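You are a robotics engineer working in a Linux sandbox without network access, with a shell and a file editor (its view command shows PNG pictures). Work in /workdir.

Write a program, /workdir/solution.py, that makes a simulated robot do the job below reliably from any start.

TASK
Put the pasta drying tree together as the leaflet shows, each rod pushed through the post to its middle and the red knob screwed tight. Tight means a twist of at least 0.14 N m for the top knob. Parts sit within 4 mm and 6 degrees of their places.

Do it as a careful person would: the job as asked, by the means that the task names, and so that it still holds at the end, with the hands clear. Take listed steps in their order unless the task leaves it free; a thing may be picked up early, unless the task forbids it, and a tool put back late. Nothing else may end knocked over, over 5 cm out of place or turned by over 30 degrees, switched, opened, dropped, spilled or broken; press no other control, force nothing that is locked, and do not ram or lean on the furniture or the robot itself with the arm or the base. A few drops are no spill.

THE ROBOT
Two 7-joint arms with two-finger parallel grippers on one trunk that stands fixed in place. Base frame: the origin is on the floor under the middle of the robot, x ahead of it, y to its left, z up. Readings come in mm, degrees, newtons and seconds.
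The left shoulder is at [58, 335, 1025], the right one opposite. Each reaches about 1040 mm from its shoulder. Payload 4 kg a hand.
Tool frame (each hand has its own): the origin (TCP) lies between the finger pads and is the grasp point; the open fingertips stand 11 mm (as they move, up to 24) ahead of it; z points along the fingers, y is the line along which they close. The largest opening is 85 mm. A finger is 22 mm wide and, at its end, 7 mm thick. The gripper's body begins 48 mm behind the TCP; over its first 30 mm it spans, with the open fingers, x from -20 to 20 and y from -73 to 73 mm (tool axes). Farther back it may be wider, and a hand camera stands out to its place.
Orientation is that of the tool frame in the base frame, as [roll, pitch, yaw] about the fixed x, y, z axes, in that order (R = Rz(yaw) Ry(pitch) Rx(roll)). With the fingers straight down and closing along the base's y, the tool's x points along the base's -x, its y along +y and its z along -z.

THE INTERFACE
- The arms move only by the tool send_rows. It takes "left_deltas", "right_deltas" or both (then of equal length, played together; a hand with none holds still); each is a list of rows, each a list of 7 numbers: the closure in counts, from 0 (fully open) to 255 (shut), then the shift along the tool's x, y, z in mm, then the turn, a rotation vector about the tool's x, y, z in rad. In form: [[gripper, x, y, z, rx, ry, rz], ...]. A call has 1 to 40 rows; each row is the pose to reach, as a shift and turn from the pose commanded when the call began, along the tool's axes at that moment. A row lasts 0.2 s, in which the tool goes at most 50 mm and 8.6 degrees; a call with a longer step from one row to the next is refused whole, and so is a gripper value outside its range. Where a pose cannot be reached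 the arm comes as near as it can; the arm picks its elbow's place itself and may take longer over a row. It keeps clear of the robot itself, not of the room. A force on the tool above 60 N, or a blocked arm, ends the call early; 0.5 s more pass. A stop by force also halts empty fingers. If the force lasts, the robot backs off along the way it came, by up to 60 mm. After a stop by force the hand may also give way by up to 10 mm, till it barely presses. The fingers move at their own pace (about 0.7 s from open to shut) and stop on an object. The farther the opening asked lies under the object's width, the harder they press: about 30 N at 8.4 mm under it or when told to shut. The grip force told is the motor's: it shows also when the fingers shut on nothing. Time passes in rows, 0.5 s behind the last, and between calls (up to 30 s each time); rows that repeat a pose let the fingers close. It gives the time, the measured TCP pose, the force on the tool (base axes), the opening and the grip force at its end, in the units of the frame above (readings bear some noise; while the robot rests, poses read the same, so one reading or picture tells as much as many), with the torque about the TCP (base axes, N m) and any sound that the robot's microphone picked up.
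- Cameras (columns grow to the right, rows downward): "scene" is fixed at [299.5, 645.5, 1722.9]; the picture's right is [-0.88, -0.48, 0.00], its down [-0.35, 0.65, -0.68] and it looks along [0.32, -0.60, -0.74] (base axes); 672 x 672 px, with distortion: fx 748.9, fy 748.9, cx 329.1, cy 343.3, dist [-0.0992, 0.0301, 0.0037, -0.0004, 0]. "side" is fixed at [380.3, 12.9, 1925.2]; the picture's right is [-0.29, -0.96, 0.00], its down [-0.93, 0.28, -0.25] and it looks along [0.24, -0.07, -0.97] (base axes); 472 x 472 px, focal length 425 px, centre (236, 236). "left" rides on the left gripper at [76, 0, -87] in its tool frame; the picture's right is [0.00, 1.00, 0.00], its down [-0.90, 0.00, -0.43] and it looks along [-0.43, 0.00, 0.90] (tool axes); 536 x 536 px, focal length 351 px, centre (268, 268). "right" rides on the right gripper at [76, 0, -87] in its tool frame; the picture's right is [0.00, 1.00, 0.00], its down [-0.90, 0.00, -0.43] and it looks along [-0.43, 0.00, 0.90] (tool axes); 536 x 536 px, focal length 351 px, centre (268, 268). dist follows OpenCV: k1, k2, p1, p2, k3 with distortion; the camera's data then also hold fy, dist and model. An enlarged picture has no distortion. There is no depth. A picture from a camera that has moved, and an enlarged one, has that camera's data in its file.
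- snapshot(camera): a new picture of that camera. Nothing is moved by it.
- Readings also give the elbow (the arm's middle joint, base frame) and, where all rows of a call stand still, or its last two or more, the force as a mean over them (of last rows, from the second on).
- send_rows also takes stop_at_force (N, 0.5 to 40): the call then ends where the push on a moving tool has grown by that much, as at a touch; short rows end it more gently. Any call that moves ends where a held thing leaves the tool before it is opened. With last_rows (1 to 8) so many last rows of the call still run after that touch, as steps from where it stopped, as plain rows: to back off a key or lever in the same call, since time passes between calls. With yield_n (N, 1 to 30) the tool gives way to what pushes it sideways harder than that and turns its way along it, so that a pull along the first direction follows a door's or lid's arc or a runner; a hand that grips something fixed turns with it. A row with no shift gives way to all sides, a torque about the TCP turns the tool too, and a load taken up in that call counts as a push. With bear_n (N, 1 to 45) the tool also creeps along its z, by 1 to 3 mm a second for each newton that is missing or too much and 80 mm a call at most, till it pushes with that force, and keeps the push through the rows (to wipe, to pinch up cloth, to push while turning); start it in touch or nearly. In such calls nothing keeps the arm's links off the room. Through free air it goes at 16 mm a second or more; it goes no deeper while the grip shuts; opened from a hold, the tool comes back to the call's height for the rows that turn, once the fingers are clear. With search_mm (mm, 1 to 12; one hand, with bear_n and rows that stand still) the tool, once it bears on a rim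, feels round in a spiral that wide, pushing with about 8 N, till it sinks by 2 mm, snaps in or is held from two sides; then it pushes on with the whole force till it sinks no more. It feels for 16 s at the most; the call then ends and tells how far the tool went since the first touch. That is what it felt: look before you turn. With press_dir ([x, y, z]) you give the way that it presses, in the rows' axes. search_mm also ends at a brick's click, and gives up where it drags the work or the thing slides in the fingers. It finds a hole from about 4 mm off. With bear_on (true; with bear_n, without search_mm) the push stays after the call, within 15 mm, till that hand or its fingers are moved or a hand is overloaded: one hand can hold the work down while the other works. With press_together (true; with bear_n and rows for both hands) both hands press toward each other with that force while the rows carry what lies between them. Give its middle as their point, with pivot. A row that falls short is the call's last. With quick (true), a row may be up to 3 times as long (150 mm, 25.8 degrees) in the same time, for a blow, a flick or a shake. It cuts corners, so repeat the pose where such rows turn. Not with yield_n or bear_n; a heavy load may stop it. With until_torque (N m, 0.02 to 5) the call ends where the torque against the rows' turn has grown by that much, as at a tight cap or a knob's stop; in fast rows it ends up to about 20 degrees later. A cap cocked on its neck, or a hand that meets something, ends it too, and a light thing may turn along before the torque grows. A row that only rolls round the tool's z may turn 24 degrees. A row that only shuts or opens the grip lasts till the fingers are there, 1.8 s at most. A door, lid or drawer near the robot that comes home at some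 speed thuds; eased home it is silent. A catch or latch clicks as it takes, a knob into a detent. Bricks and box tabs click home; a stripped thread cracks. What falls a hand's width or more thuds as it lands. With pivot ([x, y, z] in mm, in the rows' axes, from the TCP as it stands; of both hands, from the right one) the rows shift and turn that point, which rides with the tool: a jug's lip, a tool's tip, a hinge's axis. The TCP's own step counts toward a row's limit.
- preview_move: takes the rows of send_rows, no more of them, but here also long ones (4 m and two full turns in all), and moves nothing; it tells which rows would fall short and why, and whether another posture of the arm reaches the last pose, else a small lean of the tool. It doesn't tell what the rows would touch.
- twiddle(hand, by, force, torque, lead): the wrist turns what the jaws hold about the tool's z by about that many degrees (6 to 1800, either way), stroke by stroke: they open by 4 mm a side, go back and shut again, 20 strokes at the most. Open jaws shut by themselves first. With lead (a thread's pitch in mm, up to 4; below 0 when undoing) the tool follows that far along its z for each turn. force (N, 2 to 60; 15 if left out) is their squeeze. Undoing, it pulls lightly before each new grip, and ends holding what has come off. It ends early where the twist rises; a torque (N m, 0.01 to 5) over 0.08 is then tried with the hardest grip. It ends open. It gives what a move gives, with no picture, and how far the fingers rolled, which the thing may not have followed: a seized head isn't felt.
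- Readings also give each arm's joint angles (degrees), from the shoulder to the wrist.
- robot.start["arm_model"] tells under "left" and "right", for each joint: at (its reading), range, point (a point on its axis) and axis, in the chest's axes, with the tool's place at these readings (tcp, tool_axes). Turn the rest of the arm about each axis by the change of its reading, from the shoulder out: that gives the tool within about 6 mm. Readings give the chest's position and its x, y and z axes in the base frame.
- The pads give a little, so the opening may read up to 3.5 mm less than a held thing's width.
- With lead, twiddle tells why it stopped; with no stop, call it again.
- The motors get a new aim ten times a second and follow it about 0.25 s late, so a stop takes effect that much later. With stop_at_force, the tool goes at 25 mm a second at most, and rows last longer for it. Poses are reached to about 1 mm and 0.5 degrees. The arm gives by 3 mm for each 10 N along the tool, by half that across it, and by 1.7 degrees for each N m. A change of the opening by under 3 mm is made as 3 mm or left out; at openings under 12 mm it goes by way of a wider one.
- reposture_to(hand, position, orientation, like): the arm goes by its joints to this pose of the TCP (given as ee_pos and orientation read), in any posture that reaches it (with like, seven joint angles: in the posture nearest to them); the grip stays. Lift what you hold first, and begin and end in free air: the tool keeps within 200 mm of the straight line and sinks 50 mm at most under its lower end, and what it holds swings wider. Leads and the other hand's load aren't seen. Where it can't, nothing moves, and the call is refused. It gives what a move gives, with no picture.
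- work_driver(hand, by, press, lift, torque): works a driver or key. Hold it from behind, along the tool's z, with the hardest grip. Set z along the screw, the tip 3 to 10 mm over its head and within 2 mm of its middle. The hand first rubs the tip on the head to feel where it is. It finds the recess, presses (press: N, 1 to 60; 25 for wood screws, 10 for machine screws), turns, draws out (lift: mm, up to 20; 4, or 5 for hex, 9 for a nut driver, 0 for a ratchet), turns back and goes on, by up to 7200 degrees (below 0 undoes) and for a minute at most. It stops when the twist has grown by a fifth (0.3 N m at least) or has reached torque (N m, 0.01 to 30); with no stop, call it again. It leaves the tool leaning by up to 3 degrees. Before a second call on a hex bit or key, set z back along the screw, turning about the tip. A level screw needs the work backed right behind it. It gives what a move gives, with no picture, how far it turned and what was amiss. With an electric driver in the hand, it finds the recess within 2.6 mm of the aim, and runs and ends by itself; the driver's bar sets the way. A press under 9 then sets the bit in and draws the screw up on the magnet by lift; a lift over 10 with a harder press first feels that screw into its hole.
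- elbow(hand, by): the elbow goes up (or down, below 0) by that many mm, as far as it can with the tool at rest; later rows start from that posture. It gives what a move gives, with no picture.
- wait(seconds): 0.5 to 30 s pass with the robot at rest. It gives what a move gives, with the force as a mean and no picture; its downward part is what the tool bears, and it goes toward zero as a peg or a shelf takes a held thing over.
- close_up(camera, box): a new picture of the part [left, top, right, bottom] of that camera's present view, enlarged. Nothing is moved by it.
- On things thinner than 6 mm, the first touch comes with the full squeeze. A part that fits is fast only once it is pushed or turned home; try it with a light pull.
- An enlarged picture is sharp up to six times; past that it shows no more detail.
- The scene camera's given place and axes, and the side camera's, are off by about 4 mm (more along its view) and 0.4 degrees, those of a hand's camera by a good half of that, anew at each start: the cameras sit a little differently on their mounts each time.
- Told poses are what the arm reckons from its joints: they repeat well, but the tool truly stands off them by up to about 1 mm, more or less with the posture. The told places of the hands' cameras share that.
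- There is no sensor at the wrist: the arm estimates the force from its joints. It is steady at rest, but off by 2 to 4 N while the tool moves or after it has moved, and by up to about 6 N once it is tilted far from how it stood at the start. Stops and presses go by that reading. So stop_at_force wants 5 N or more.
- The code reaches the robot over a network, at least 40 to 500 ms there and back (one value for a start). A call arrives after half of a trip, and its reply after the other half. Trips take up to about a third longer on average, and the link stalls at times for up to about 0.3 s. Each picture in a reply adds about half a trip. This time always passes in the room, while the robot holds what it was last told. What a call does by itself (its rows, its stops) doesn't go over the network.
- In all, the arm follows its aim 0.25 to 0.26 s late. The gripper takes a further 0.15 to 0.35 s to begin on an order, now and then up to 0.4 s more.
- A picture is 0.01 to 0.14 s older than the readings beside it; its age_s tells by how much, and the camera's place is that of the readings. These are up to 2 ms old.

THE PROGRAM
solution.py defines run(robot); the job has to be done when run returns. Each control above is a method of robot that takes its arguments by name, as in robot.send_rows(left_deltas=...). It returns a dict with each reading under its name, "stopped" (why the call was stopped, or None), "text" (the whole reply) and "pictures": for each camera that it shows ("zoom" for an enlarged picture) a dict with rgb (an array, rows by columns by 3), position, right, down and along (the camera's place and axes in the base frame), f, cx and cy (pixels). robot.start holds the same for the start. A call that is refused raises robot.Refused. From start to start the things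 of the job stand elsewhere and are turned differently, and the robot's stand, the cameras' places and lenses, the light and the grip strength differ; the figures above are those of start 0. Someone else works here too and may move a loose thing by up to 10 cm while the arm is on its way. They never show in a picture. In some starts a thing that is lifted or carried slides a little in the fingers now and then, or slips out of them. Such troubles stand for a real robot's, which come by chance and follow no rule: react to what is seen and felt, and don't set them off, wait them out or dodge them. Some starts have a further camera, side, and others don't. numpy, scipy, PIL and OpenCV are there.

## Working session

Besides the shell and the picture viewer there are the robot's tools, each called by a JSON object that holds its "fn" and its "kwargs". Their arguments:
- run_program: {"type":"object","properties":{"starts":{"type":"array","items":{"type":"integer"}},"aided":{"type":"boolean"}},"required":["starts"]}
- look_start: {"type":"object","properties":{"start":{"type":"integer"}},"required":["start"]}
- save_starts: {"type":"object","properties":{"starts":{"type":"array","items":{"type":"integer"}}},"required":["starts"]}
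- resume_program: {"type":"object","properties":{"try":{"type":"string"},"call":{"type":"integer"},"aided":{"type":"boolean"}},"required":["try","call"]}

Start 0 reads:
time: 0.0
left_ee_pos: [438.1, 615.7, 1043.0]
left_orientation: [-180.0, 0.0, -180.0]
left_wrist_force: [0.0, 0.0, 0.0]
left_ft_torque: [0.0, 0.0, 0.0]
left_finger_gap: 85.3
left_finger_force: 0.0
left_joint angles: [-19.7, 24.0, 27.3, 78.5, -10.9, 80.1, -133.1]
left_elbow: [222.1, 393.9, 1408.0]
right_ee_pos: [476.0, -263.2, 1040.2]
right_orientation: [180.0, 0.0, 179.9]
right_wrist_force: [0.0, 0.0, 0.0]
right_ft_torque: [0.0, 0.0, 0.0]
right_finger_gap: 85.3
right_finger_force: 0.2
right_joint angles: [-36.1, 36.2, -78.9, 87.0, 35.5, 85.9, 136.7]
right_elbow: [249.9, -482.0, 1368.1]
chest position: [-0.2, -0.2, 1024.6]
chest axes: [[1.0, 0.0, 0.0], [0.0, 1.0, 0.0], [0.0, 0.0, 1.0]]
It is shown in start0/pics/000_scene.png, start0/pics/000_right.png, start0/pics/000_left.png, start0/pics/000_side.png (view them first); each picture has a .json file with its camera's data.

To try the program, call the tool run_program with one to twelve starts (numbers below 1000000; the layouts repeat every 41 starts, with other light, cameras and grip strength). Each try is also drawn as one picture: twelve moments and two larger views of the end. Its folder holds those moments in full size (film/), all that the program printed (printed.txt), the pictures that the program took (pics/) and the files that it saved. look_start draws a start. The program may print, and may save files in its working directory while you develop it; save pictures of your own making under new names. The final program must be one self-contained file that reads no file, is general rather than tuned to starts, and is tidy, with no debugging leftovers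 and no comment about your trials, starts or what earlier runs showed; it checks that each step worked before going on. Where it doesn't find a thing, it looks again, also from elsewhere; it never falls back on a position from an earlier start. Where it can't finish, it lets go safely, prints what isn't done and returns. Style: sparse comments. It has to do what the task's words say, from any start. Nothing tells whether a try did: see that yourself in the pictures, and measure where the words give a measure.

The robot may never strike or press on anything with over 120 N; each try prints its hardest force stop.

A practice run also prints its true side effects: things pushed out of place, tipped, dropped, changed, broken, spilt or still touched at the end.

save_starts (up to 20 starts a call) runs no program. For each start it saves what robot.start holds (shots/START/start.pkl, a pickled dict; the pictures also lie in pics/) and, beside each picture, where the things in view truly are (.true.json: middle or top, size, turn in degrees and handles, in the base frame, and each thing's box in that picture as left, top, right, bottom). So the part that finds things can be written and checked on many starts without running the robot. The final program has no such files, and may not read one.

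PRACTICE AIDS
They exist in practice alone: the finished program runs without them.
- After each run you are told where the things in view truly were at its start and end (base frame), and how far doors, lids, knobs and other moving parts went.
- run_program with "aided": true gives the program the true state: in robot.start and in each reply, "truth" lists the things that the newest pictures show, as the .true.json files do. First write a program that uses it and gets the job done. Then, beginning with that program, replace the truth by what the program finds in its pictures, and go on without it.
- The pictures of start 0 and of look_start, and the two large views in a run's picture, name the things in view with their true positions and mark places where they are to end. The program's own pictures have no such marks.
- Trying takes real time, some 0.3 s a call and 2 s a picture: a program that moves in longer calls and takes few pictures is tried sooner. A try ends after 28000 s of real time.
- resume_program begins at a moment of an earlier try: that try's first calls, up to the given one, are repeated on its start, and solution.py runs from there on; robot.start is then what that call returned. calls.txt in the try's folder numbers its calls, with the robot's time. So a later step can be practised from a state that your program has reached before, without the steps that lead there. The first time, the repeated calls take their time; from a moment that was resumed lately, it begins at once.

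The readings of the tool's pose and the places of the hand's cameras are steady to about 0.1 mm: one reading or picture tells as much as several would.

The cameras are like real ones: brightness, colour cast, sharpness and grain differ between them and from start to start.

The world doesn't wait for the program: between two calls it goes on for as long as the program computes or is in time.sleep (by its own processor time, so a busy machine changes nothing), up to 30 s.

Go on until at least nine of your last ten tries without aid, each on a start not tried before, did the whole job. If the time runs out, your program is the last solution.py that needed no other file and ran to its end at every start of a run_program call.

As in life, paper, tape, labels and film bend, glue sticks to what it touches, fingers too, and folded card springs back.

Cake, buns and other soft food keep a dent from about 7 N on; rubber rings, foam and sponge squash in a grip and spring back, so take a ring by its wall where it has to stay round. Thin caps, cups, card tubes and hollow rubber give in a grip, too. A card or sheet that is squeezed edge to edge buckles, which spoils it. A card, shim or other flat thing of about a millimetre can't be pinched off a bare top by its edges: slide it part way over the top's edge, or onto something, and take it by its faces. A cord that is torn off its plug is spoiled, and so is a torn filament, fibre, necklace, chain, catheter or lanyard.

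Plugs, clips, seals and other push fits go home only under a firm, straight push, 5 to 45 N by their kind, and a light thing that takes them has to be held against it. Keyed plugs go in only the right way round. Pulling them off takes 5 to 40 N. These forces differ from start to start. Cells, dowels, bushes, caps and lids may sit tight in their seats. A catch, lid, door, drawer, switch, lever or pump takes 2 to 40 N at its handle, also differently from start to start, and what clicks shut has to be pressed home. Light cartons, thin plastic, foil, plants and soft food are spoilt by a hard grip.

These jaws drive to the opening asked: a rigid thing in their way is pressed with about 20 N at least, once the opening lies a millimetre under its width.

```bash
cd /workdir; ls -laR . | head -60; cat start0/pics/*.json; nproc; free -g; python3 -c "import cv2, scipy, numpy; print(cv2.__version__, scipy.__version__, numpy.__version__)"
```

```text
.:
total 16
drwxr-xr-x  4 agent agent 4096 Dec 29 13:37 .
drwxr-xr-x 22 root  root  4096 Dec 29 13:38 ..
drwxr-xr-x  2 agent agent 4096 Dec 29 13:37 pics
drwxr-xr-x  3 agent agent 4096 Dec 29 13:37 start0

./pics:
total 8
drwxr-xr-x 2 agent agent 4096 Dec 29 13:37 .
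drwxr-xr-x 4 agent agent 4096 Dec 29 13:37 ..

./start0:
total 12
drwxr-xr-x 3 agent agent 4096 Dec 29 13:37 .
drwxr-xr-x 4 agent agent 4096 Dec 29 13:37 ..
drwxr-xr-x 2 agent agent 4096 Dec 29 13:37 pics

./start0/pics:
total 1736
drwxr-xr-x 2 agent agent   4096 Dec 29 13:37 .
drwxr-xr-x 3 agent agent   4096 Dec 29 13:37 ..
-rw-r--r-- 1 agent agent    195 Jan  1  1970 000_left.json
-rw-r--r-- 1 agent agent 364720 Jan  1  1970 000_left.png
-rw-r--r-- 1 agent agent    194 Jan  1  1970 000_right.json
-rw-r--r-- 1 agent agent 325553 Jan  1  1970 000_right.png
-rw-r--r-- 1 agent agent    276 Jan  1  1970 000_scene.json
-rw-r--r-- 1 agent agent 710728 Jan  1  1970 000_scene.png
-rw-r--r-- 1 agent agent    195 Jan  1  1970 000_side.json
-rw-r--r-- 1 agent agent 340281 Jan  1  1970 000_side.png
{"position": [362.7, 614.7, 1129.6], "right": [-0.0003, 1.0, -0.0008], "down": [0.9027, 0.0005, 0.4301], "along": [0.4301, -0.0006, -0.9027], "f": 351.3, "cx": 268.0, "cy": 268.0, "age_s": 0.035}{"position": [399.7, -263.5, 1127.4], "right": [0.001, 1.0, -0.001], "down": [0.9025, -0.0005, 0.4307], "along": [0.4307, -0.0013, -0.9025], "f": 351.3, "cx": 268.0, "cy": 268.0, "age_s": 0.049}{"position": [299.5, 645.5, 1722.9], "right": [-0.8795, -0.4759, 0.0], "down": [-0.3503, 0.6474, -0.6768], "along": [0.3221, -0.5953, -0.7361], "f": 748.9, "cx": 329.1, "cy": 343.3, "fy": 748.9, "dist": [-0.0992, 0.0301, 0.0037, -0.0004, 0], "model": "radial", "age_s": 0.051}{"position": [380.3, 12.9, 1925.2], "right": [-0.2872, -0.9579, 0.0], "down": [-0.9271, 0.278, -0.2514], "along": [0.2408, -0.0722, -0.9679], "f": 424.9, "cx": 236.0, "cy": 236.0, "age_s": 0.056}2
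               total        used        free      shared  buff/cache   available
Mem:               3           0           3           0           0           3
Swap:              0           0           0
4.12.0 1.16.1 2.3.5
```

View /workdir/start0/pics/000_scene.png

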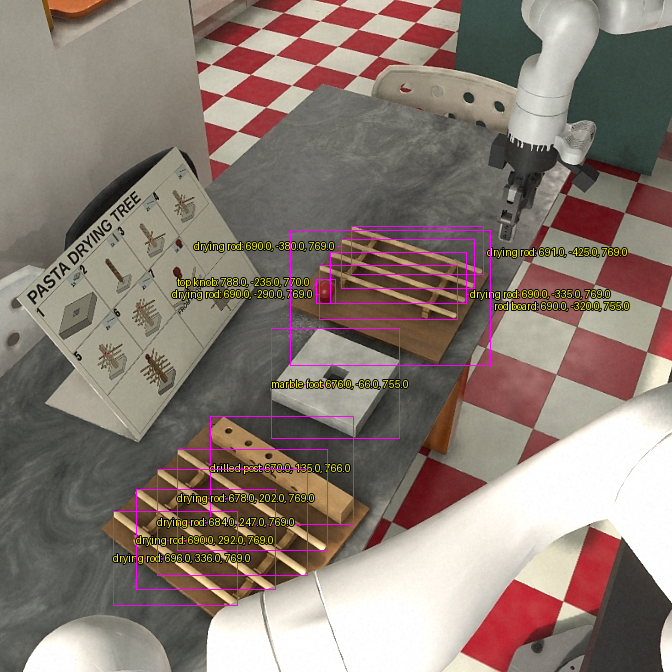

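View /workdir/start0/pics/000_right.png

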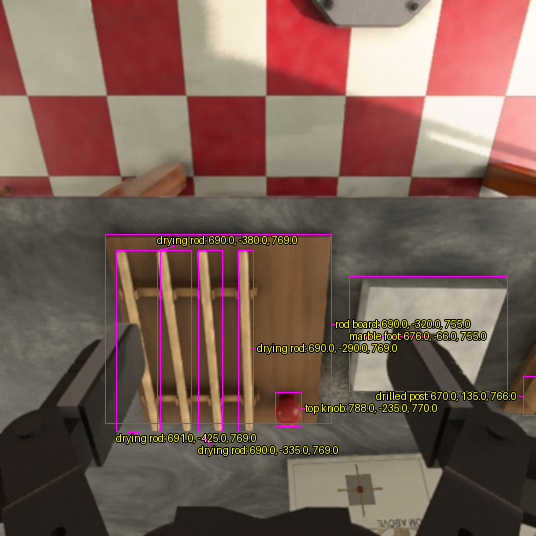

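View /workdir/start0/pics/000_left.png

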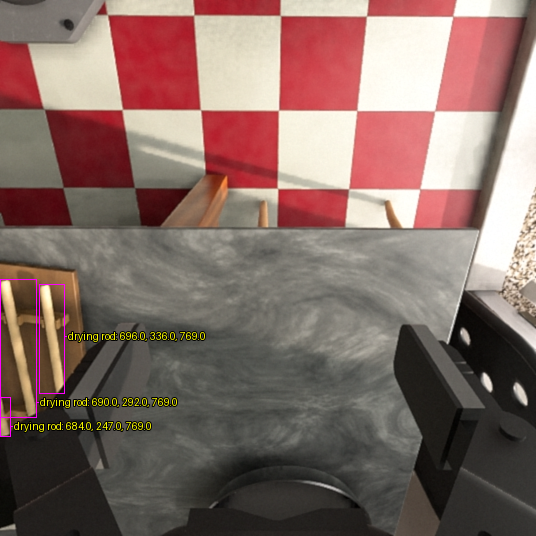

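View /workdir/start0/pics/000_side.png

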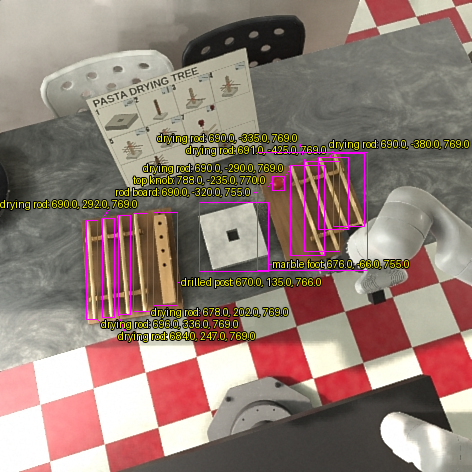

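{"fn": "save_starts", "kwargs": {"starts": [0,1,2,3,4,5,6,7,8,9,10,11,12,13,14,15,16,17,18,19]}}

```text
shots/0: start.pkl, pics/000_scene.true.json, pics/000_right.true.json, pics/000_left.true.json, pics/000_side.true.json
shots/1: start.pkl, pics/000_scene.true.json, pics/000_right.true.json, pics/000_left.true.json, pics/000_side.true.json
shots/2: start.pkl, pics/000_scene.true.json, pics/000_right.true.json, pics/000_left.true.json, pics/000_side.true.json
shots/3: start.pkl, pics/000_scene.true.json, pics/000_right.true.json, pics/000_left.true.json, pics/000_side.true.json
shots/4: start.pkl, pics/000_scene.true.json, pics/000_right.true.json, pics/000_left.true.json, pics/000_side.true.json
shots/5: start.pkl, pics/000_scene.true.json, pics/000_right.true.json, pics/000_left.true.json, pics/000_side.true.json
shots/6: start.pkl, pics/000_scene.true.json, pics/000_right.true.json, pics/000_left.true.json, pics/000_side.true.json
shots/7: start.pkl, pics/000_scene.true.json, pics/000_right.true.json, pics/000_left.true.json, pics/000_side.true.json
shots/8: start.pkl, pics/000_scene.true.json, pics/000_right.true.json, pics/000_left.true.json, pics/000_side.true.json
shots/9: start.pkl, pics/000_scene.true.json, pics/000_right.true.json, pics/000_left.true.json, pics/000_side.true.json
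shots/10: start.pkl, pics/000_scene.true.json, pics/000_right.true.json, pics/000_left.true.json, pics/000_side.true.json
shots/11: start.pkl, pics/000_scene.true.json, pics/000_right.true.json, pics/000_left.true.json, pics/000_side.true.json
shots/12: start.pkl, pics/000_scene.true.json, pics/000_right.true.json, pics/000_left.true.json, pics/000_side.true.json
shots/13: start.pkl, pics/000_scene.true.json, pics/000_right.true.json, pics/000_left.true.json, pics/000_side.true.json
shots/14: start.pkl, pics/000_scene.true.json, pics/000_right.true.json, pics/000_left.true.json, pics/000_side.true.json
shots/15: start.pkl, pics/000_scene.true.json, pics/000_right.true.json, pics/000_left.true.json, pics/000_side.true.json
shots/16: start.pkl, pics/000_scene.true.json, pics/000_right.true.json, pics/000_left.true.json, pics/000_side.true.json
shots/17: start.pkl, pics/000_scene.true.json, pics/000_right.true.json, pics/000_left.true.json, pics/000_side.true.json
shots/18: start.pkl, pics/000_scene.true.json, pics/000_right.true.json, pics/000_left.true.json, pics/000_side.true.json
shots/19: start.pkl, pics/000_scene.true.json, pics/000_right.true.json, pics/000_left.true.json, pics/000_side.true.json
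```

```bash
cd /workdir; cat > solution.py <<'E'
import numpy as np, pickle
from PIL import Image
def run(robot):
    s=robot.start
    for k,v in s.items():
        if k not in('pictures',): print(k, v)
    print([m for m in dir(robot) if not m.startswith('_')])
    for i,b in enumerate([[10,140,290,440],[20,240,150,370],[90,160,220,290],[70,300,200,430],[140,230,270,360],[200,410,360,540],[270,320,400,450],[295,260,355,320]]):
        r=robot.close_up(camera='scene',box=b)
        print({k:v for k,v in r.items() if k!='pictures'})
        for k,p in r['pictures'].items(): print(k,{a:(c if a!='rgb' else c.shape) for a,c in p.items()})
    for b in [[85,45,265,225]]:
        r=robot.close_up(camera='side',box=b)
E
```

```text
(no output)
```

{"fn": "run_program", "kwargs": {"starts": [0], "aided": true}}

```text
start 0: the program ran to its end; ended at 1 s after 9 calls; force stops 0; side effects: none; picture: runs/002_start0/film.png
truly, at the start (base frame, mm): marble foot middle [676.0, -66.0, 755.0], turned 89.0 degrees; drilled post middle [670.0, 135.0, 766.0], turned -97.0 degrees; drying rod middle [696.0, 336.0, 769.0], turned -97.0 degrees; drying rod middle [690.0, 292.0, 769.0], turned -97.0 degrees; drying rod middle [684.0, 247.0, 769.0], turned -97.0 degrees; drying rod middle [678.0, 202.0, 769.0], turned -97.0 degrees; drying rod middle [691.0, -425.0, 769.0], turned -90.0 degrees; drying rod middle [690.0, -380.0, 769.0], turned -90.0 degrees; drying rod middle [690.0, -335.0, 769.0], turned -90.0 degrees; drying rod middle [690.0, -290.0, 769.0], turned -90.0 degrees; top knob middle [788.0, -235.0, 770.0], turned 163.0 degrees; rod board middle [690.0, -320.0, 755.0], turned -90.0 degrees
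truly, at the end (base frame, mm): marble foot middle [676.0, -66.0, 755.0], turned 89.0 degrees; drilled post middle [670.0, 135.0, 766.0], turned -97.0 degrees; drying rod middle [696.0, 336.0, 769.0], turned -97.0 degrees; drying rod middle [690.0, 292.0, 769.0], turned -97.0 degrees; drying rod middle [684.0, 247.0, 769.0], turned -97.0 degrees; drying rod middle [678.0, 202.0, 769.0], turned -97.0 degrees; drying rod middle [691.0, -425.0, 769.0], turned -90.0 degrees; drying rod middle [690.0, -380.0, 769.0], turned -90.0 degrees; drying rod middle [690.0, -335.0, 769.0], turned -90.0 degrees; drying rod middle [690.0, -290.0, 769.0], turned -90.0 degrees; top knob middle [788.0, -235.0, 770.0], turned 163.0 degrees; rod board middle [690.0, -320.0, 755.0], turned -90.0 degrees
oard', 'centre': [690.0, -320.0, 755.0], 'size': [260.0, 300.0, 30.0], 'yaw': -90.0, 'tilt': 0, 'foot_top_z': [740.0, 770.0]}]}
zoom {'position': array([ 299.5,  645.5, 1722.9]), 'right': array([-0.8795, -0.4759,  0.    ]), 'down': array([-0.3503,  0.6474, -0.6768]), 'along': array([ 0.3221, -0.5953, -0.7361]), 'f': 3864.2, 'cx': 305.3, 'cy': 120.5, 'age_s': 0.045, 'rgb': (672, 672, 3)}
{'stopped': None, 'text': '11.16 times; it has an f, cx and cy of its own', '11.16 times; it has an f, cx and cy of its own': '', 'truth': [{'name': 'marble foot', 'centre': [676.0, -66.0, 755.0], 'size': [160.0, 160.0, 30.0], 'yaw': 89.0, 'tilt': 0, 'foot_top_z': [740.0, 770.0]}, {'name': 'drilled post', 'centre': [670.0, 135.0, 766.0], 'size': [32.0, 32.0, 262.0], 'yaw': -97.0, 'tilt': 90, 'foot_top_z': [750.0, 782.0]}, {'name': 'drying rod', 'centre': [696.0, 336.0, 769.0], 'size': [10.0, 10.0, 280.0], 'yaw': -97.0, 'tilt': 90, 'foot_top_z': [764.0, 774.0]}, {'name': 'drying rod', 'centre': [690.0, 292.0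, 769.0], 'size': [10.0, 10.0, 280.0], 'yaw': -97.0, 'tilt': 90, 'foot_top_z': [764.0, 774.0]}, {'name': 'drying rod', 'centre': [684.0, 247.0, 769.0], 'size': [10.0, 10.0, 280.0], 'yaw': -97.0, 'tilt': 90, 'foot_top_z': [764.0, 774.0]}, {'name': 'drying rod', 'centre': [678.0, 202.0, 769.0], 'size': [10.0, 10.0, 280.0], 'yaw': -97.0, 'tilt': 90, 'foot_top_z': [764.0, 774.0]}, {'name': 'drying rod', 'centre': [691.0, -425.0, 769.0], 'size': [10.0, 10.0, 280.0], 'yaw': -90.0, 'tilt': 90, 'foot_top_z': [764.0, 774.0]}, {'name': 'drying rod', 'centre': [690.0, -380.0, 769.0], 'size': [10.0, 10.0, 280.0], 'yaw': -90.0, 'tilt': 90, 'foot_top_z': [764.0, 774.0]}, {'name': 'drying rod', 'centre': [690.0, -335.0, 769.0], 'size': [10.0, 10.0, 280.0], 'yaw': -90.0, 'tilt': 90, 'foot_top_z': [764.0, 774.0]}, {'name': 'drying rod', 'centre': [690.0, -290.0, 769.0], 'size': [10.0, 10.0, 280.0], 'yaw': -90.0, 'tilt': 90, 'foot_top_z': [764.0, 774.0]}, {'name': 'top knob', 'centre': [788.0, -235.0, 770.0], 'size': [36.0, 36.0, 40.0], 'yaw': 163.0, 'tilt': 0, 'foot_top_z': [750.0, 790.0]}, {'name': 'rod board', 'centre': [690.0, -320.0, 755.0], 'size': [260.0, 300.0, 30.0], 'yaw': -90.0, 'tilt': 0, 'foot_top_z': [740.0, 770.0]}]}
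zoom {'position': array([ 299.5,  645.5, 1722.9]), 'right': array([-0.8795, -0.4759,  0.    ]), 'down': array([-0.3503,  0.6474, -0.6768]), 'along': array([ 0.3221, -0.5953, -0.7361]), 'f': 8356.9, 'cx': 381.9, 'cy': 931.7, 'age_s': 0.045, 'rgb': (672, 672, 3)}
```

```bash
cd /workdir; ls -R runs; head -c 7000 runs/002_start0/printed.txt; cat runs/002_start0/calls.txt
```

```text
runs:
002_start0

runs/002_start0:
calls.txt
film
film.png
pics
printed.txt
solution.py

runs/002_start0/film:
00_0s.png
01_0s.png
02_0s.png
03_0s.png
04_0s.png
05_0s.png
06_1s.png
07_1s.png
08_1s.png
09_1s.png
10_1s.png
11_1s.png

runs/002_start0/pics:
000_left.json
000_left.png
000_right.json
000_right.png
000_scene.json
000_scene.png
000_side.json
000_side.png
001_zoom.json
001_zoom.png
002_zoom.json
002_zoom.png
003_zoom.json
003_zoom.png
004_zoom.json
004_zoom.png
005_zoom.json
005_zoom.png
006_zoom.json
006_zoom.png
007_zoom.json
007_zoom.png
008_zoom.json
008_zoom.png
009_zoom.json
009_zoom.png
stopped None
text time: 0.0
left_ee_pos: [438.1, 615.7, 1043.0]
left_orientation: [-180.0, 0.0, -180.0]
left_wrist_force: [0.0, 0.0, 0.0]
left_ft_torque: [0.0, 0.0, 0.0]
left_finger_gap: 85.3
left_finger_force: 0.0
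left_joint angles: [-19.7, 24.0, 27.3, 78.5, -10.9, 80.1, -133.1]
left_elbow: [222.1, 393.9, 1408.0]
right_ee_pos: [476.0, -263.2, 1040.2]
right_orientation: [180.0, 0.0, 179.9]
right_wrist_force: [0.0, 0.0, 0.0]
right_ft_torque: [0.0, 0.0, 0.0]
right_finger_gap: 85.3
right_finger_force: 0.2
right_joint angles: [-36.1, 36.2, -78.9, 87.0, 35.5, 85.9, 136.7]
right_elbow: [249.9, -482.0, 1368.1]
chest position: [-0.2, -0.2, 1024.6]
chest axes: [[1.0, 0.0, 0.0], [0.0, 1.0, 0.0], [0.0, 0.0, 1.0]]
time 0.0
left_ee_pos [438.1, 615.7, 1043.0]
left_orientation [-180.0, 0.0, -180.0]
left_wrist_force [0.0, 0.0, 0.0]
left_ft_torque [0.0, 0.0, 0.0]
left_finger_gap 85.3
left_finger_force 0.0
left_joint angles [-19.7, 24.0, 27.3, 78.5, -10.9, 80.1, -133.1]
left_elbow [222.1, 393.9, 1408.0]
right_ee_pos [476.0, -263.2, 1040.2]
right_orientation [180.0, 0.0, 179.9]
right_wrist_force [0.0, 0.0, 0.0]
right_ft_torque [0.0, 0.0, 0.0]
right_finger_gap 85.3
right_finger_force 0.2
right_joint angles [-36.1, 36.2, -78.9, 87.0, 35.5, 85.9, 136.7]
right_elbow [249.9, -482.0, 1368.1]
chest position [-0.2, -0.2, 1024.6]
chest axes [[1.0, 0.0, 0.0], [0.0, 1.0, 0.0], [0.0, 0.0, 1.0]]
truth [{'name': 'marble foot', 'centre': [676.0, -66.0, 755.0], 'size': [160.0, 160.0, 30.0], 'yaw': 89.0, 'tilt': 0, 'foot_top_z': [740.0, 770.0]}, {'name': 'drilled post', 'centre': [670.0, 135.0, 766.0], 'size': [32.0, 32.0, 262.0], 'yaw': -97.0, 'tilt': 90, 'foot_top_z': [750.0, 782.0]}, {'name': 'drying rod', 'centre': [696.0, 336.0, 769.0], 'size': [10.0, 10.0, 280.0], 'yaw': -97.0, 'tilt': 90, 'foot_top_z': [764.0, 774.0]}, {'name': 'drying rod', 'centre': [690.0, 292.0, 769.0], 'size': [10.0, 10.0, 280.0], 'yaw': -97.0, 'tilt': 90, 'foot_top_z': [764.0, 774.0]}, {'name': 'drying rod', 'centre': [684.0, 247.0, 769.0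], 'size': [10.0, 10.0, 280.0], 'yaw': -97.0, 'tilt': 90, 'foot_top_z': [764.0, 774.0]}, {'name': 'drying rod', 'centre': [678.0, 202.0, 769.0], 'size': [10.0, 10.0, 280.0], 'yaw': -97.0, 'tilt': 90, 'foot_top_z': [764.0, 774.0]}, {'name': 'drying rod', 'centre': [691.0, -425.0, 769.0], 'size': [10.0, 10.0, 280.0], 'yaw': -90.0, 'tilt': 90, 'foot_top_z': [764.0, 774.0]}, {'name': 'drying rod', 'centre': [690.0, -380.0, 769.0], 'size': [10.0, 10.0, 280.0], 'yaw': -90.0, 'tilt': 90, 'foot_top_z': [764.0, 774.0]}, {'name': 'drying rod', 'centre': [690.0, -335.0, 769.0], 'size': [10.0, 10.0, 280.0], 'yaw': -90.0, 'tilt': 90, 'foot_top_z': [764.0, 774.0]}, {'name': 'drying rod', 'centre': [690.0, -290.0, 769.0], 'size': [10.0, 10.0, 280.0], 'yaw': -90.0, 'tilt': 90, 'foot_top_z': [764.0, 774.0]}, {'name': 'top knob', 'centre': [788.0, -235.0, 770.0], 'size': [36.0, 36.0, 40.0], 'yaw': 163.0, 'tilt': 0, 'foot_top_z': [750.0, 790.0]}, {'name': 'rod board', 'centre': [690.0, -320.0, 755.0], 'size': [260.0, 300.0, 30.0], 'yaw': -90.0, 'tilt': 0, 'foot_top_z': [740.0, 770.0]}]
arm_model {'left': {'at': [-19.72, 24.03, 27.3, 78.51, -10.92, 80.06, -133.1], 'range': [[-175.0, 175.0], [-126.0, 126.0], [-175.0, 175.0], [2.0, 145.0], [-175.0, 175.0], [-117.0, 117.0], [-175.0, 175.0]], 'point': [[60.0, 330.0, -128.4], [58.2, 335.1, 0.0], [136.7, 370.0, 192.2], [221.7, 394.4, 383.1], [366.5, 539.8, 345.9], [438.0, 615.9, 327.7], [438.1, 615.7, 160.2]], 'axis': [[0.0, 0.0, -1.0], [-0.3375, 0.9413, 0.0], [0.3833, 0.1374, 0.9134], [-0.6942, 0.6952, 0.1867], [0.6734, 0.7188, -0.1726], [-0.7298, 0.6837, 0.0001], [-0.0001, 0.0, -1.0]], 'slides': [False, False, False, False, False, False, False], 'tcp': [438.1, 615.7, 18.2], 'tool_axes': [[-1.0, 0.0005, 0.0001], [0.0005, 1.0, 0.0], [-0.0001, 0.0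, -1.0]]}, 'right': {'at': [-36.08, 36.17, -78.92, 86.96, 35.53, 85.93, 136.73], 'range': [[-175.0, 175.0], [-126.0, 126.0], [-175.0, 175.0], [2.0, 145.0], [-175.0, 175.0], [-117.0, 117.0], [-175.0, 175.0]], 'point': [[60.0, -330.0, -128.4], [56.8, -334.3, 0.0], [153.4, -412.6, 169.8], [250.4, -481.8, 343.4], [398.7, -335.6, 332.4], [475.7, -263.2, 324.9], [475.7, -263.1, 157.5]], 'axis': [[0.0, 0.0, 1.0], [0.5889, 0.8082, 0.0], [-0.4769, 0.3475, -0.8073], [-0.5271, 0.6219, 0.5791], [-0.7277, -0.6823, 0.0705], [-0.684, 0.7294, -0.0007], [-0.0008, 0.0002, 1.0]], 'slides': [False, False, False, False, False, False, False], 'tcp': [475.8, -263.1, 15.4], 'tool_axes': [[-1.0, 0.0019, -0.0008], [0.0019, 1.0, -0.0002], [0.0008, -0.0002, -1.0]]}}
['Refused', 'start']
{'stopped': None, 'text': '2.19 times; it has an f, cx and cy of its own', '2.19 times; it has an f, cx and cy of its own': '', 'truth': [{'name': 'marble foot', 'centre': [676.0, -66.0, 755.0], 'size': [160.0, 160.0, 30.0], 'yaw': 89.0, 'tilt': 0, 'foot_top_z': [740.0, 770.0]}, {'name': 'drilled post', 'centre': [670.0, 135.0, 766.0], 'size': [32.0, 32.0, 262.0], 'yaw': -97.0, 'tilt': 90, 'foot_top_z': [750.0, 782.0]}, {'name': 'drying rod', 'centre': [696.0, 336.0, 769.0], 'size': [10.0, 10.0, 280.0], 'yaw': -97.0, 'tilt': 90, 'foot_top_z': [764.0, 774.0]}, {'name': 'drying rod', 'centre': [690.0, 292.0, 769.0], 'size': [10.0, 10.0, 280.0], 'yaw': -97.0, 'tilt': 90, 'foot_top_z': [764.0, 774.0]}, {'name': 'drying rod', 'centre': [684.0, 247.0, 769.0], 'size': [10.0, 10.0, 280.0], 'yaw': -97.0, 'tilt': 90, 'foot_top_z': [764.0, 774.0]}, {'name': 'drying rod', 'centre': [678.0, 202.0, 769.0], 'size': [10.0, 10.0, 280.0], 'yaw': -97.0, 'tilt': 90, 'foot_top_z': [764.0, 774.0]}, {'name': 'drying rod', 'centre': [691.0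, -425.0, 769.0], 'size': [10.0, 10.0, 280.0], 'yaw': -90.0, 'tilt': 90, 'foot_top_z': [764.0, 774.0]}, {'name': 'drying rod', 'centre': [690.0, -380.0, 769.0], 'size': [10.0, 10.0, 280.0], 'yaw': -90.0, 'tilt': 90, 'foot_top_z': [764.0, 774.0]}, {'name': 'drying rod', 'centre': [690.0, -335.0, 769.0], 'size': [10.0, 10.0, 280.0], 'yaw': -90.0, 'tilt': 90, 'foot_top_z': [764.0, 774.0]}, {'name': 'drying rod', 'centre': [690.0, -290.0, 769.0], 'size': [10.0, 10.0, 280.0], 'yaw': -90.0, 'tilt': 90, 'foot_top_z': [764.0, 774.0]}, {'name': 'top knob', 'centre': [788.0, -235.0, 770.0], 'size': [36.0, 36.0, 40.0], 'yaw': 163.0, 'tilt': 0, 'foot_top_z': [750.0, 790.0]}, {'name': 'rod board', 'centre': [690.0, -320.0, 755.0], 'size': [260.0, 300.0, 30.0], 'yaw': -90.0, 'tilt': 0, 'foot_top_z': [740.0, 770.0]}]}
zoom {'position': array([ 299.5,  645.5, 1722.9]), 'right': array([-0.8795, -0.4759,  0.    ]), 'down': array([-0.3503,  0.6474, -0.6768]), 'along': array([ 0.3221, -0.5953, -0.7361]), 'f': 1637.3, 'cx': 736.9, 'cy': 458.0, 'age_s': 0.031, 'rgb': (672, 672, 3)}
{'stopped': None, 'text': '4.98 times; it has an f, cx and cy of its own', '4.98 times; it has an f, cx and cy of its own': '', 'truth': [{'name': 'marble foot', 'centre': [676.0, -66.0, 755.0], 'size': [160.0, 160.0, 30.0], 'yaw': 89.0, 'tilt': 0, 'foot_top_z': [740.0, 770.0]}, {'name': 'drilled post',1 0.1 s close_up
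2 0.2 s close_up
3 0.3 s close_up
4 0.4 s close_up
5 0.5 s close_up
6 0.6 s close_up
7 0.7 s close_up
8 0.8 s close_up
9 0.9 s close_up
```

View /workdir/runs/002_start0/film.png

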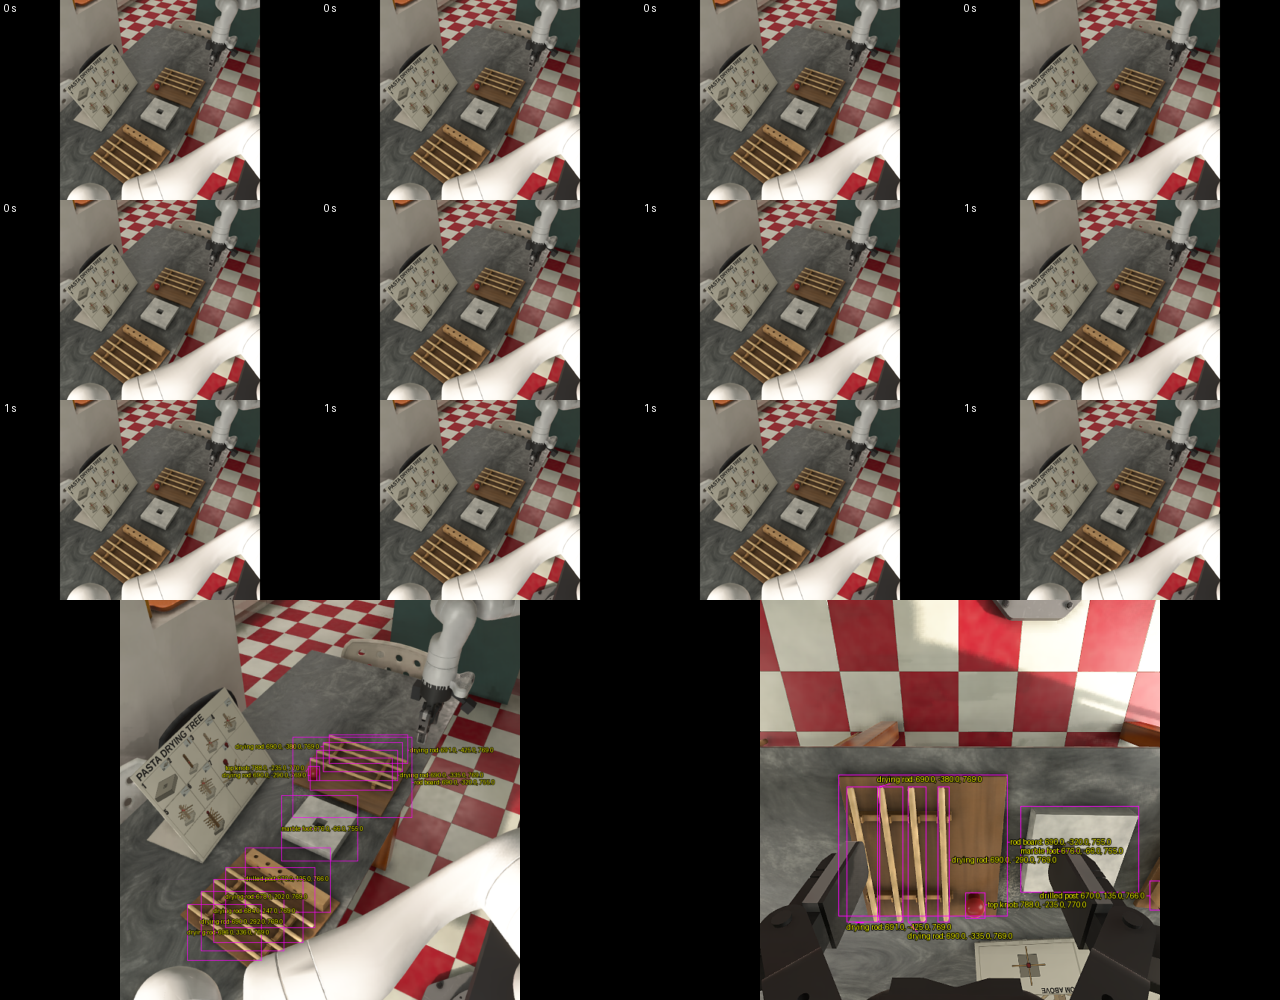

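View /workdir/runs/002_start0/pics/001_zoom.png

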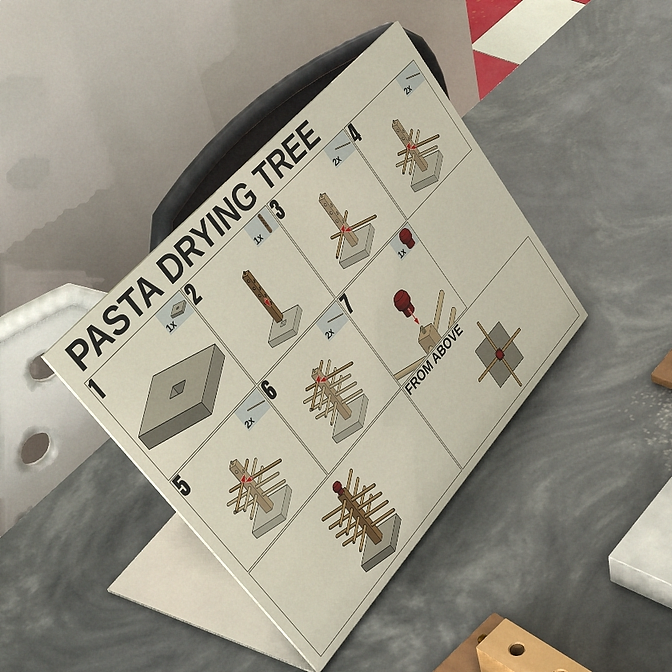

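View /workdir/runs/002_start0/pics/009_zoom.png

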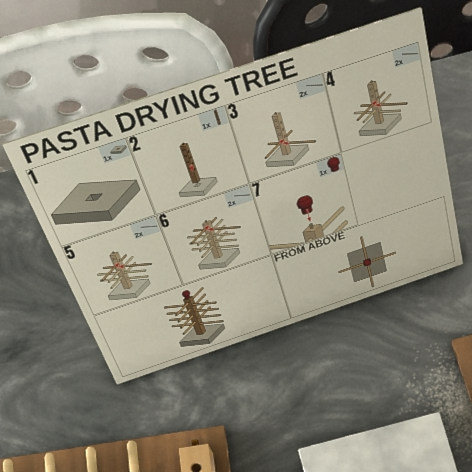

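View /workdir/runs/002_start0/pics/006_zoom.png

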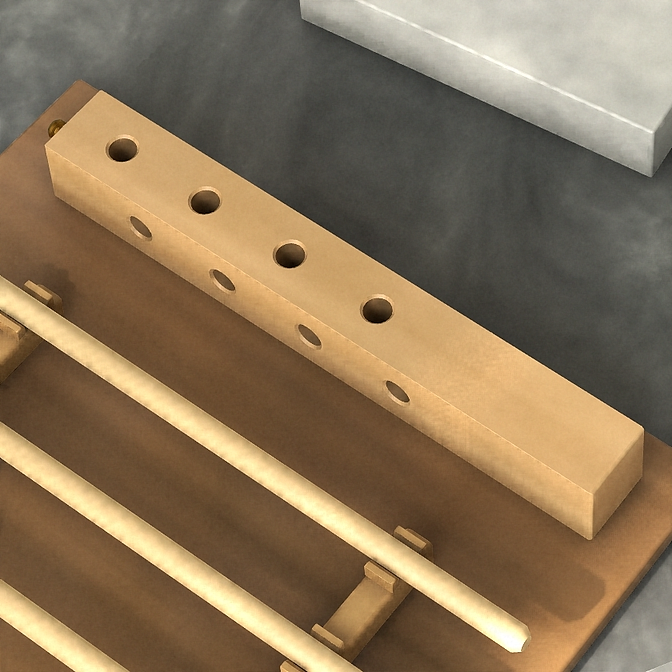

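View /workdir/runs/002_start0/pics/007_zoom.png

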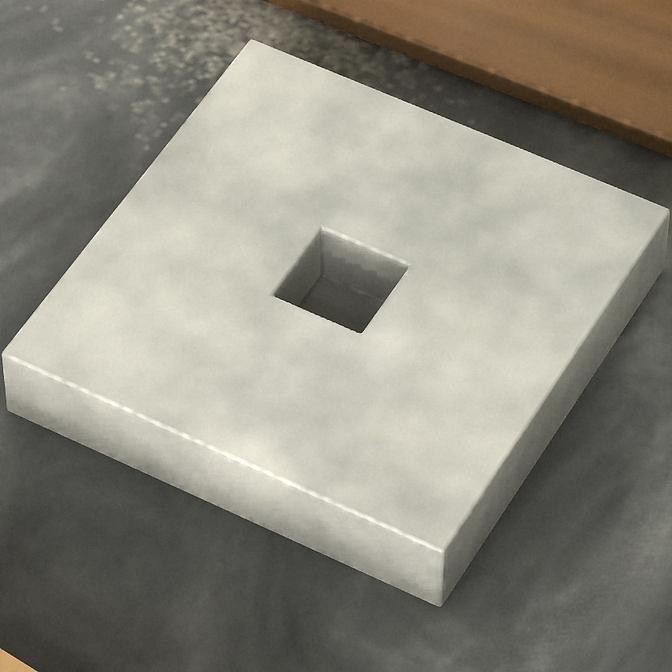

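```bash
cd /workdir; mkdir -p dev; cat > dev/m.py <<'E'
import sys,cv2,numpy as np
def mont(files,out,cols=4,size=400,label=True):
    ims=[]
    for f in files:
        im=cv2.imread(f) if isinstance(f,str) else f
        if im is None: im=np.zeros((size,size,3),np.uint8)
        im=cv2.resize(im,(size,size),interpolation=cv2.INTER_AREA)
        if label and isinstance(f,str): cv2.putText(im,'/'.join(f.split('/')[-3:])[-34:],(3,12),0,0.4,(0,255,255),1)
        ims.append(im)
    while len(ims)%cols: ims.append(np.zeros((size,size,3),np.uint8))
    cv2.imwrite(out,np.vstack([np.hstack(ims[i:i+cols]) for i in range(0,len(ims),cols)]))
if __name__=='__main__':
    mont(sys.argv[4:],sys.argv[1],int(sys.argv[2]),int(sys.argv[3]))
E
python3 dev/m.py pics/a.png 2 672 runs/002_start0/pics/00[2345]_zoom.png
python3 dev/m.py pics/b.png 4 450 $(for i in 0 1 2 3 4 5 6 7 8 9 10 11; do echo shots/$i/pics/000_scene.png; done)
python3 dev/m.py pics/c.png 4 450 $(for i in 12 13 14 15 16 17 18 19; do echo shots/$i/pics/000_scene.png; done)
ls shots/1/pics; cat shots/1/pics/000_scene.true.json
```

```text
000_left.json
000_left.png
000_left.true.json
000_right.json
000_right.png
000_right.true.json
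000_scene.json
000_scene.png
000_scene.true.json
000_side.json
000_side.png
000_side.true.json
{"time_s": 0.0, "things": [{"name": "marble foot", "centre": [735.0, -43.0, 755.0], "size": [160.0, 160.0, 30.0], "yaw": -80.0, "tilt": 0, "foot_top_z": [740.0, 770.0], "box": [270, 304, 389, 394]}, {"name": "drilled post", "centre": [687.0, 140.0, 766.0], "size": [32.0, 32.0, 262.0], "yaw": -87.0, "tilt": 90, "foot_top_z": [750.0, 782.0], "box": [228, 386, 396, 467]}, {"name": "drying rod", "centre": [677.0, 343.0, 769.0], "size": [10.0, 10.0, 280.0], "yaw": -87.0, "tilt": 90, "foot_top_z": [764.0, 774.0], "box": [143, 493, 341, 582]}, {"name": "drying rod", "centre": [679.0, 298.0, 769.0], "size": [10.0, 10.0, 280.0], "yaw": -87.0, "tilt": 90, "foot_top_z": [764.0, 774.0], "box": [162, 468, 356, 550]}, {"name": "drying rod", "centre": [681.0, 253.0, 769.0], "size": [10.0, 10.0, 280.0], "yaw": -87.0, "tilt": 90, "foot_top_z": [764.0, 774.0], "box": [181, 444, 369, 521]}, {"name": "drying rod", "centre": [683.0, 208.0, 769.0], "size": [10.0, 10.0, 280.0], "yaw": -87.0, "tilt": 90, "foot_top_z": [764.0, 774.0], "box": [199, 423, 382, 493]}, {"name": "drying rod", "centre": [696.0, -446.0, 769.0], "size": [10.0, 10.0, 280.0], "yaw": -90.0, "tilt": 90, "foot_top_z": [764.0, 774.0], "box": [372, 217, 498, 253]}, {"name": "drying rod", "centre": [697.0, -401.0, 769.0], "size": [10.0, 10.0, 280.0], "yaw": -90.0, "tilt": 90, "foot_top_z": [764.0, 774.0], "box": [363, 227, 492, 264]}, {"name": "drying rod", "centre": [697.0, -356.0, 769.0], "size": [10.0, 10.0, 280.0], "yaw": -90.0, "tilt": 90, "foot_top_z": [764.0, 774.0], "box": [354, 236, 485, 275]}, {"name": "drying rod", "centre": [697.0, -311.0, 769.0], "size": [10.0, 10.0, 280.0], "yaw": -90.0, "tilt": 90, "foot_top_z": [764.0,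 774.0], "box": [345, 246, 480, 287]}, {"name": "top knob", "centre": [618.0, -192.0, 760.0], "size": [36.0, 36.0, 40.0], "yaw": 102.0, "tilt": 0, "foot_top_z": [740.0, 780.0], "box": [417, 302, 437, 327]}, {"name": "rod board", "centre": [697.0, -341.0, 755.0], "size": [260.0, 300.0, 30.0], "yaw": -90.0, "tilt": 0, "foot_top_z": [740.0, 770.0], "box": [319, 221, 504, 328]}, {"name": "post board", "centre": [682.0, 238.0, 755.0], "size": [260.0, 300.0, 30.0], "yaw": -87.0, "tilt": 0, "foot_top_z": [740.0, 770.0], "box": [130, 389, 410, 610]}]}
```

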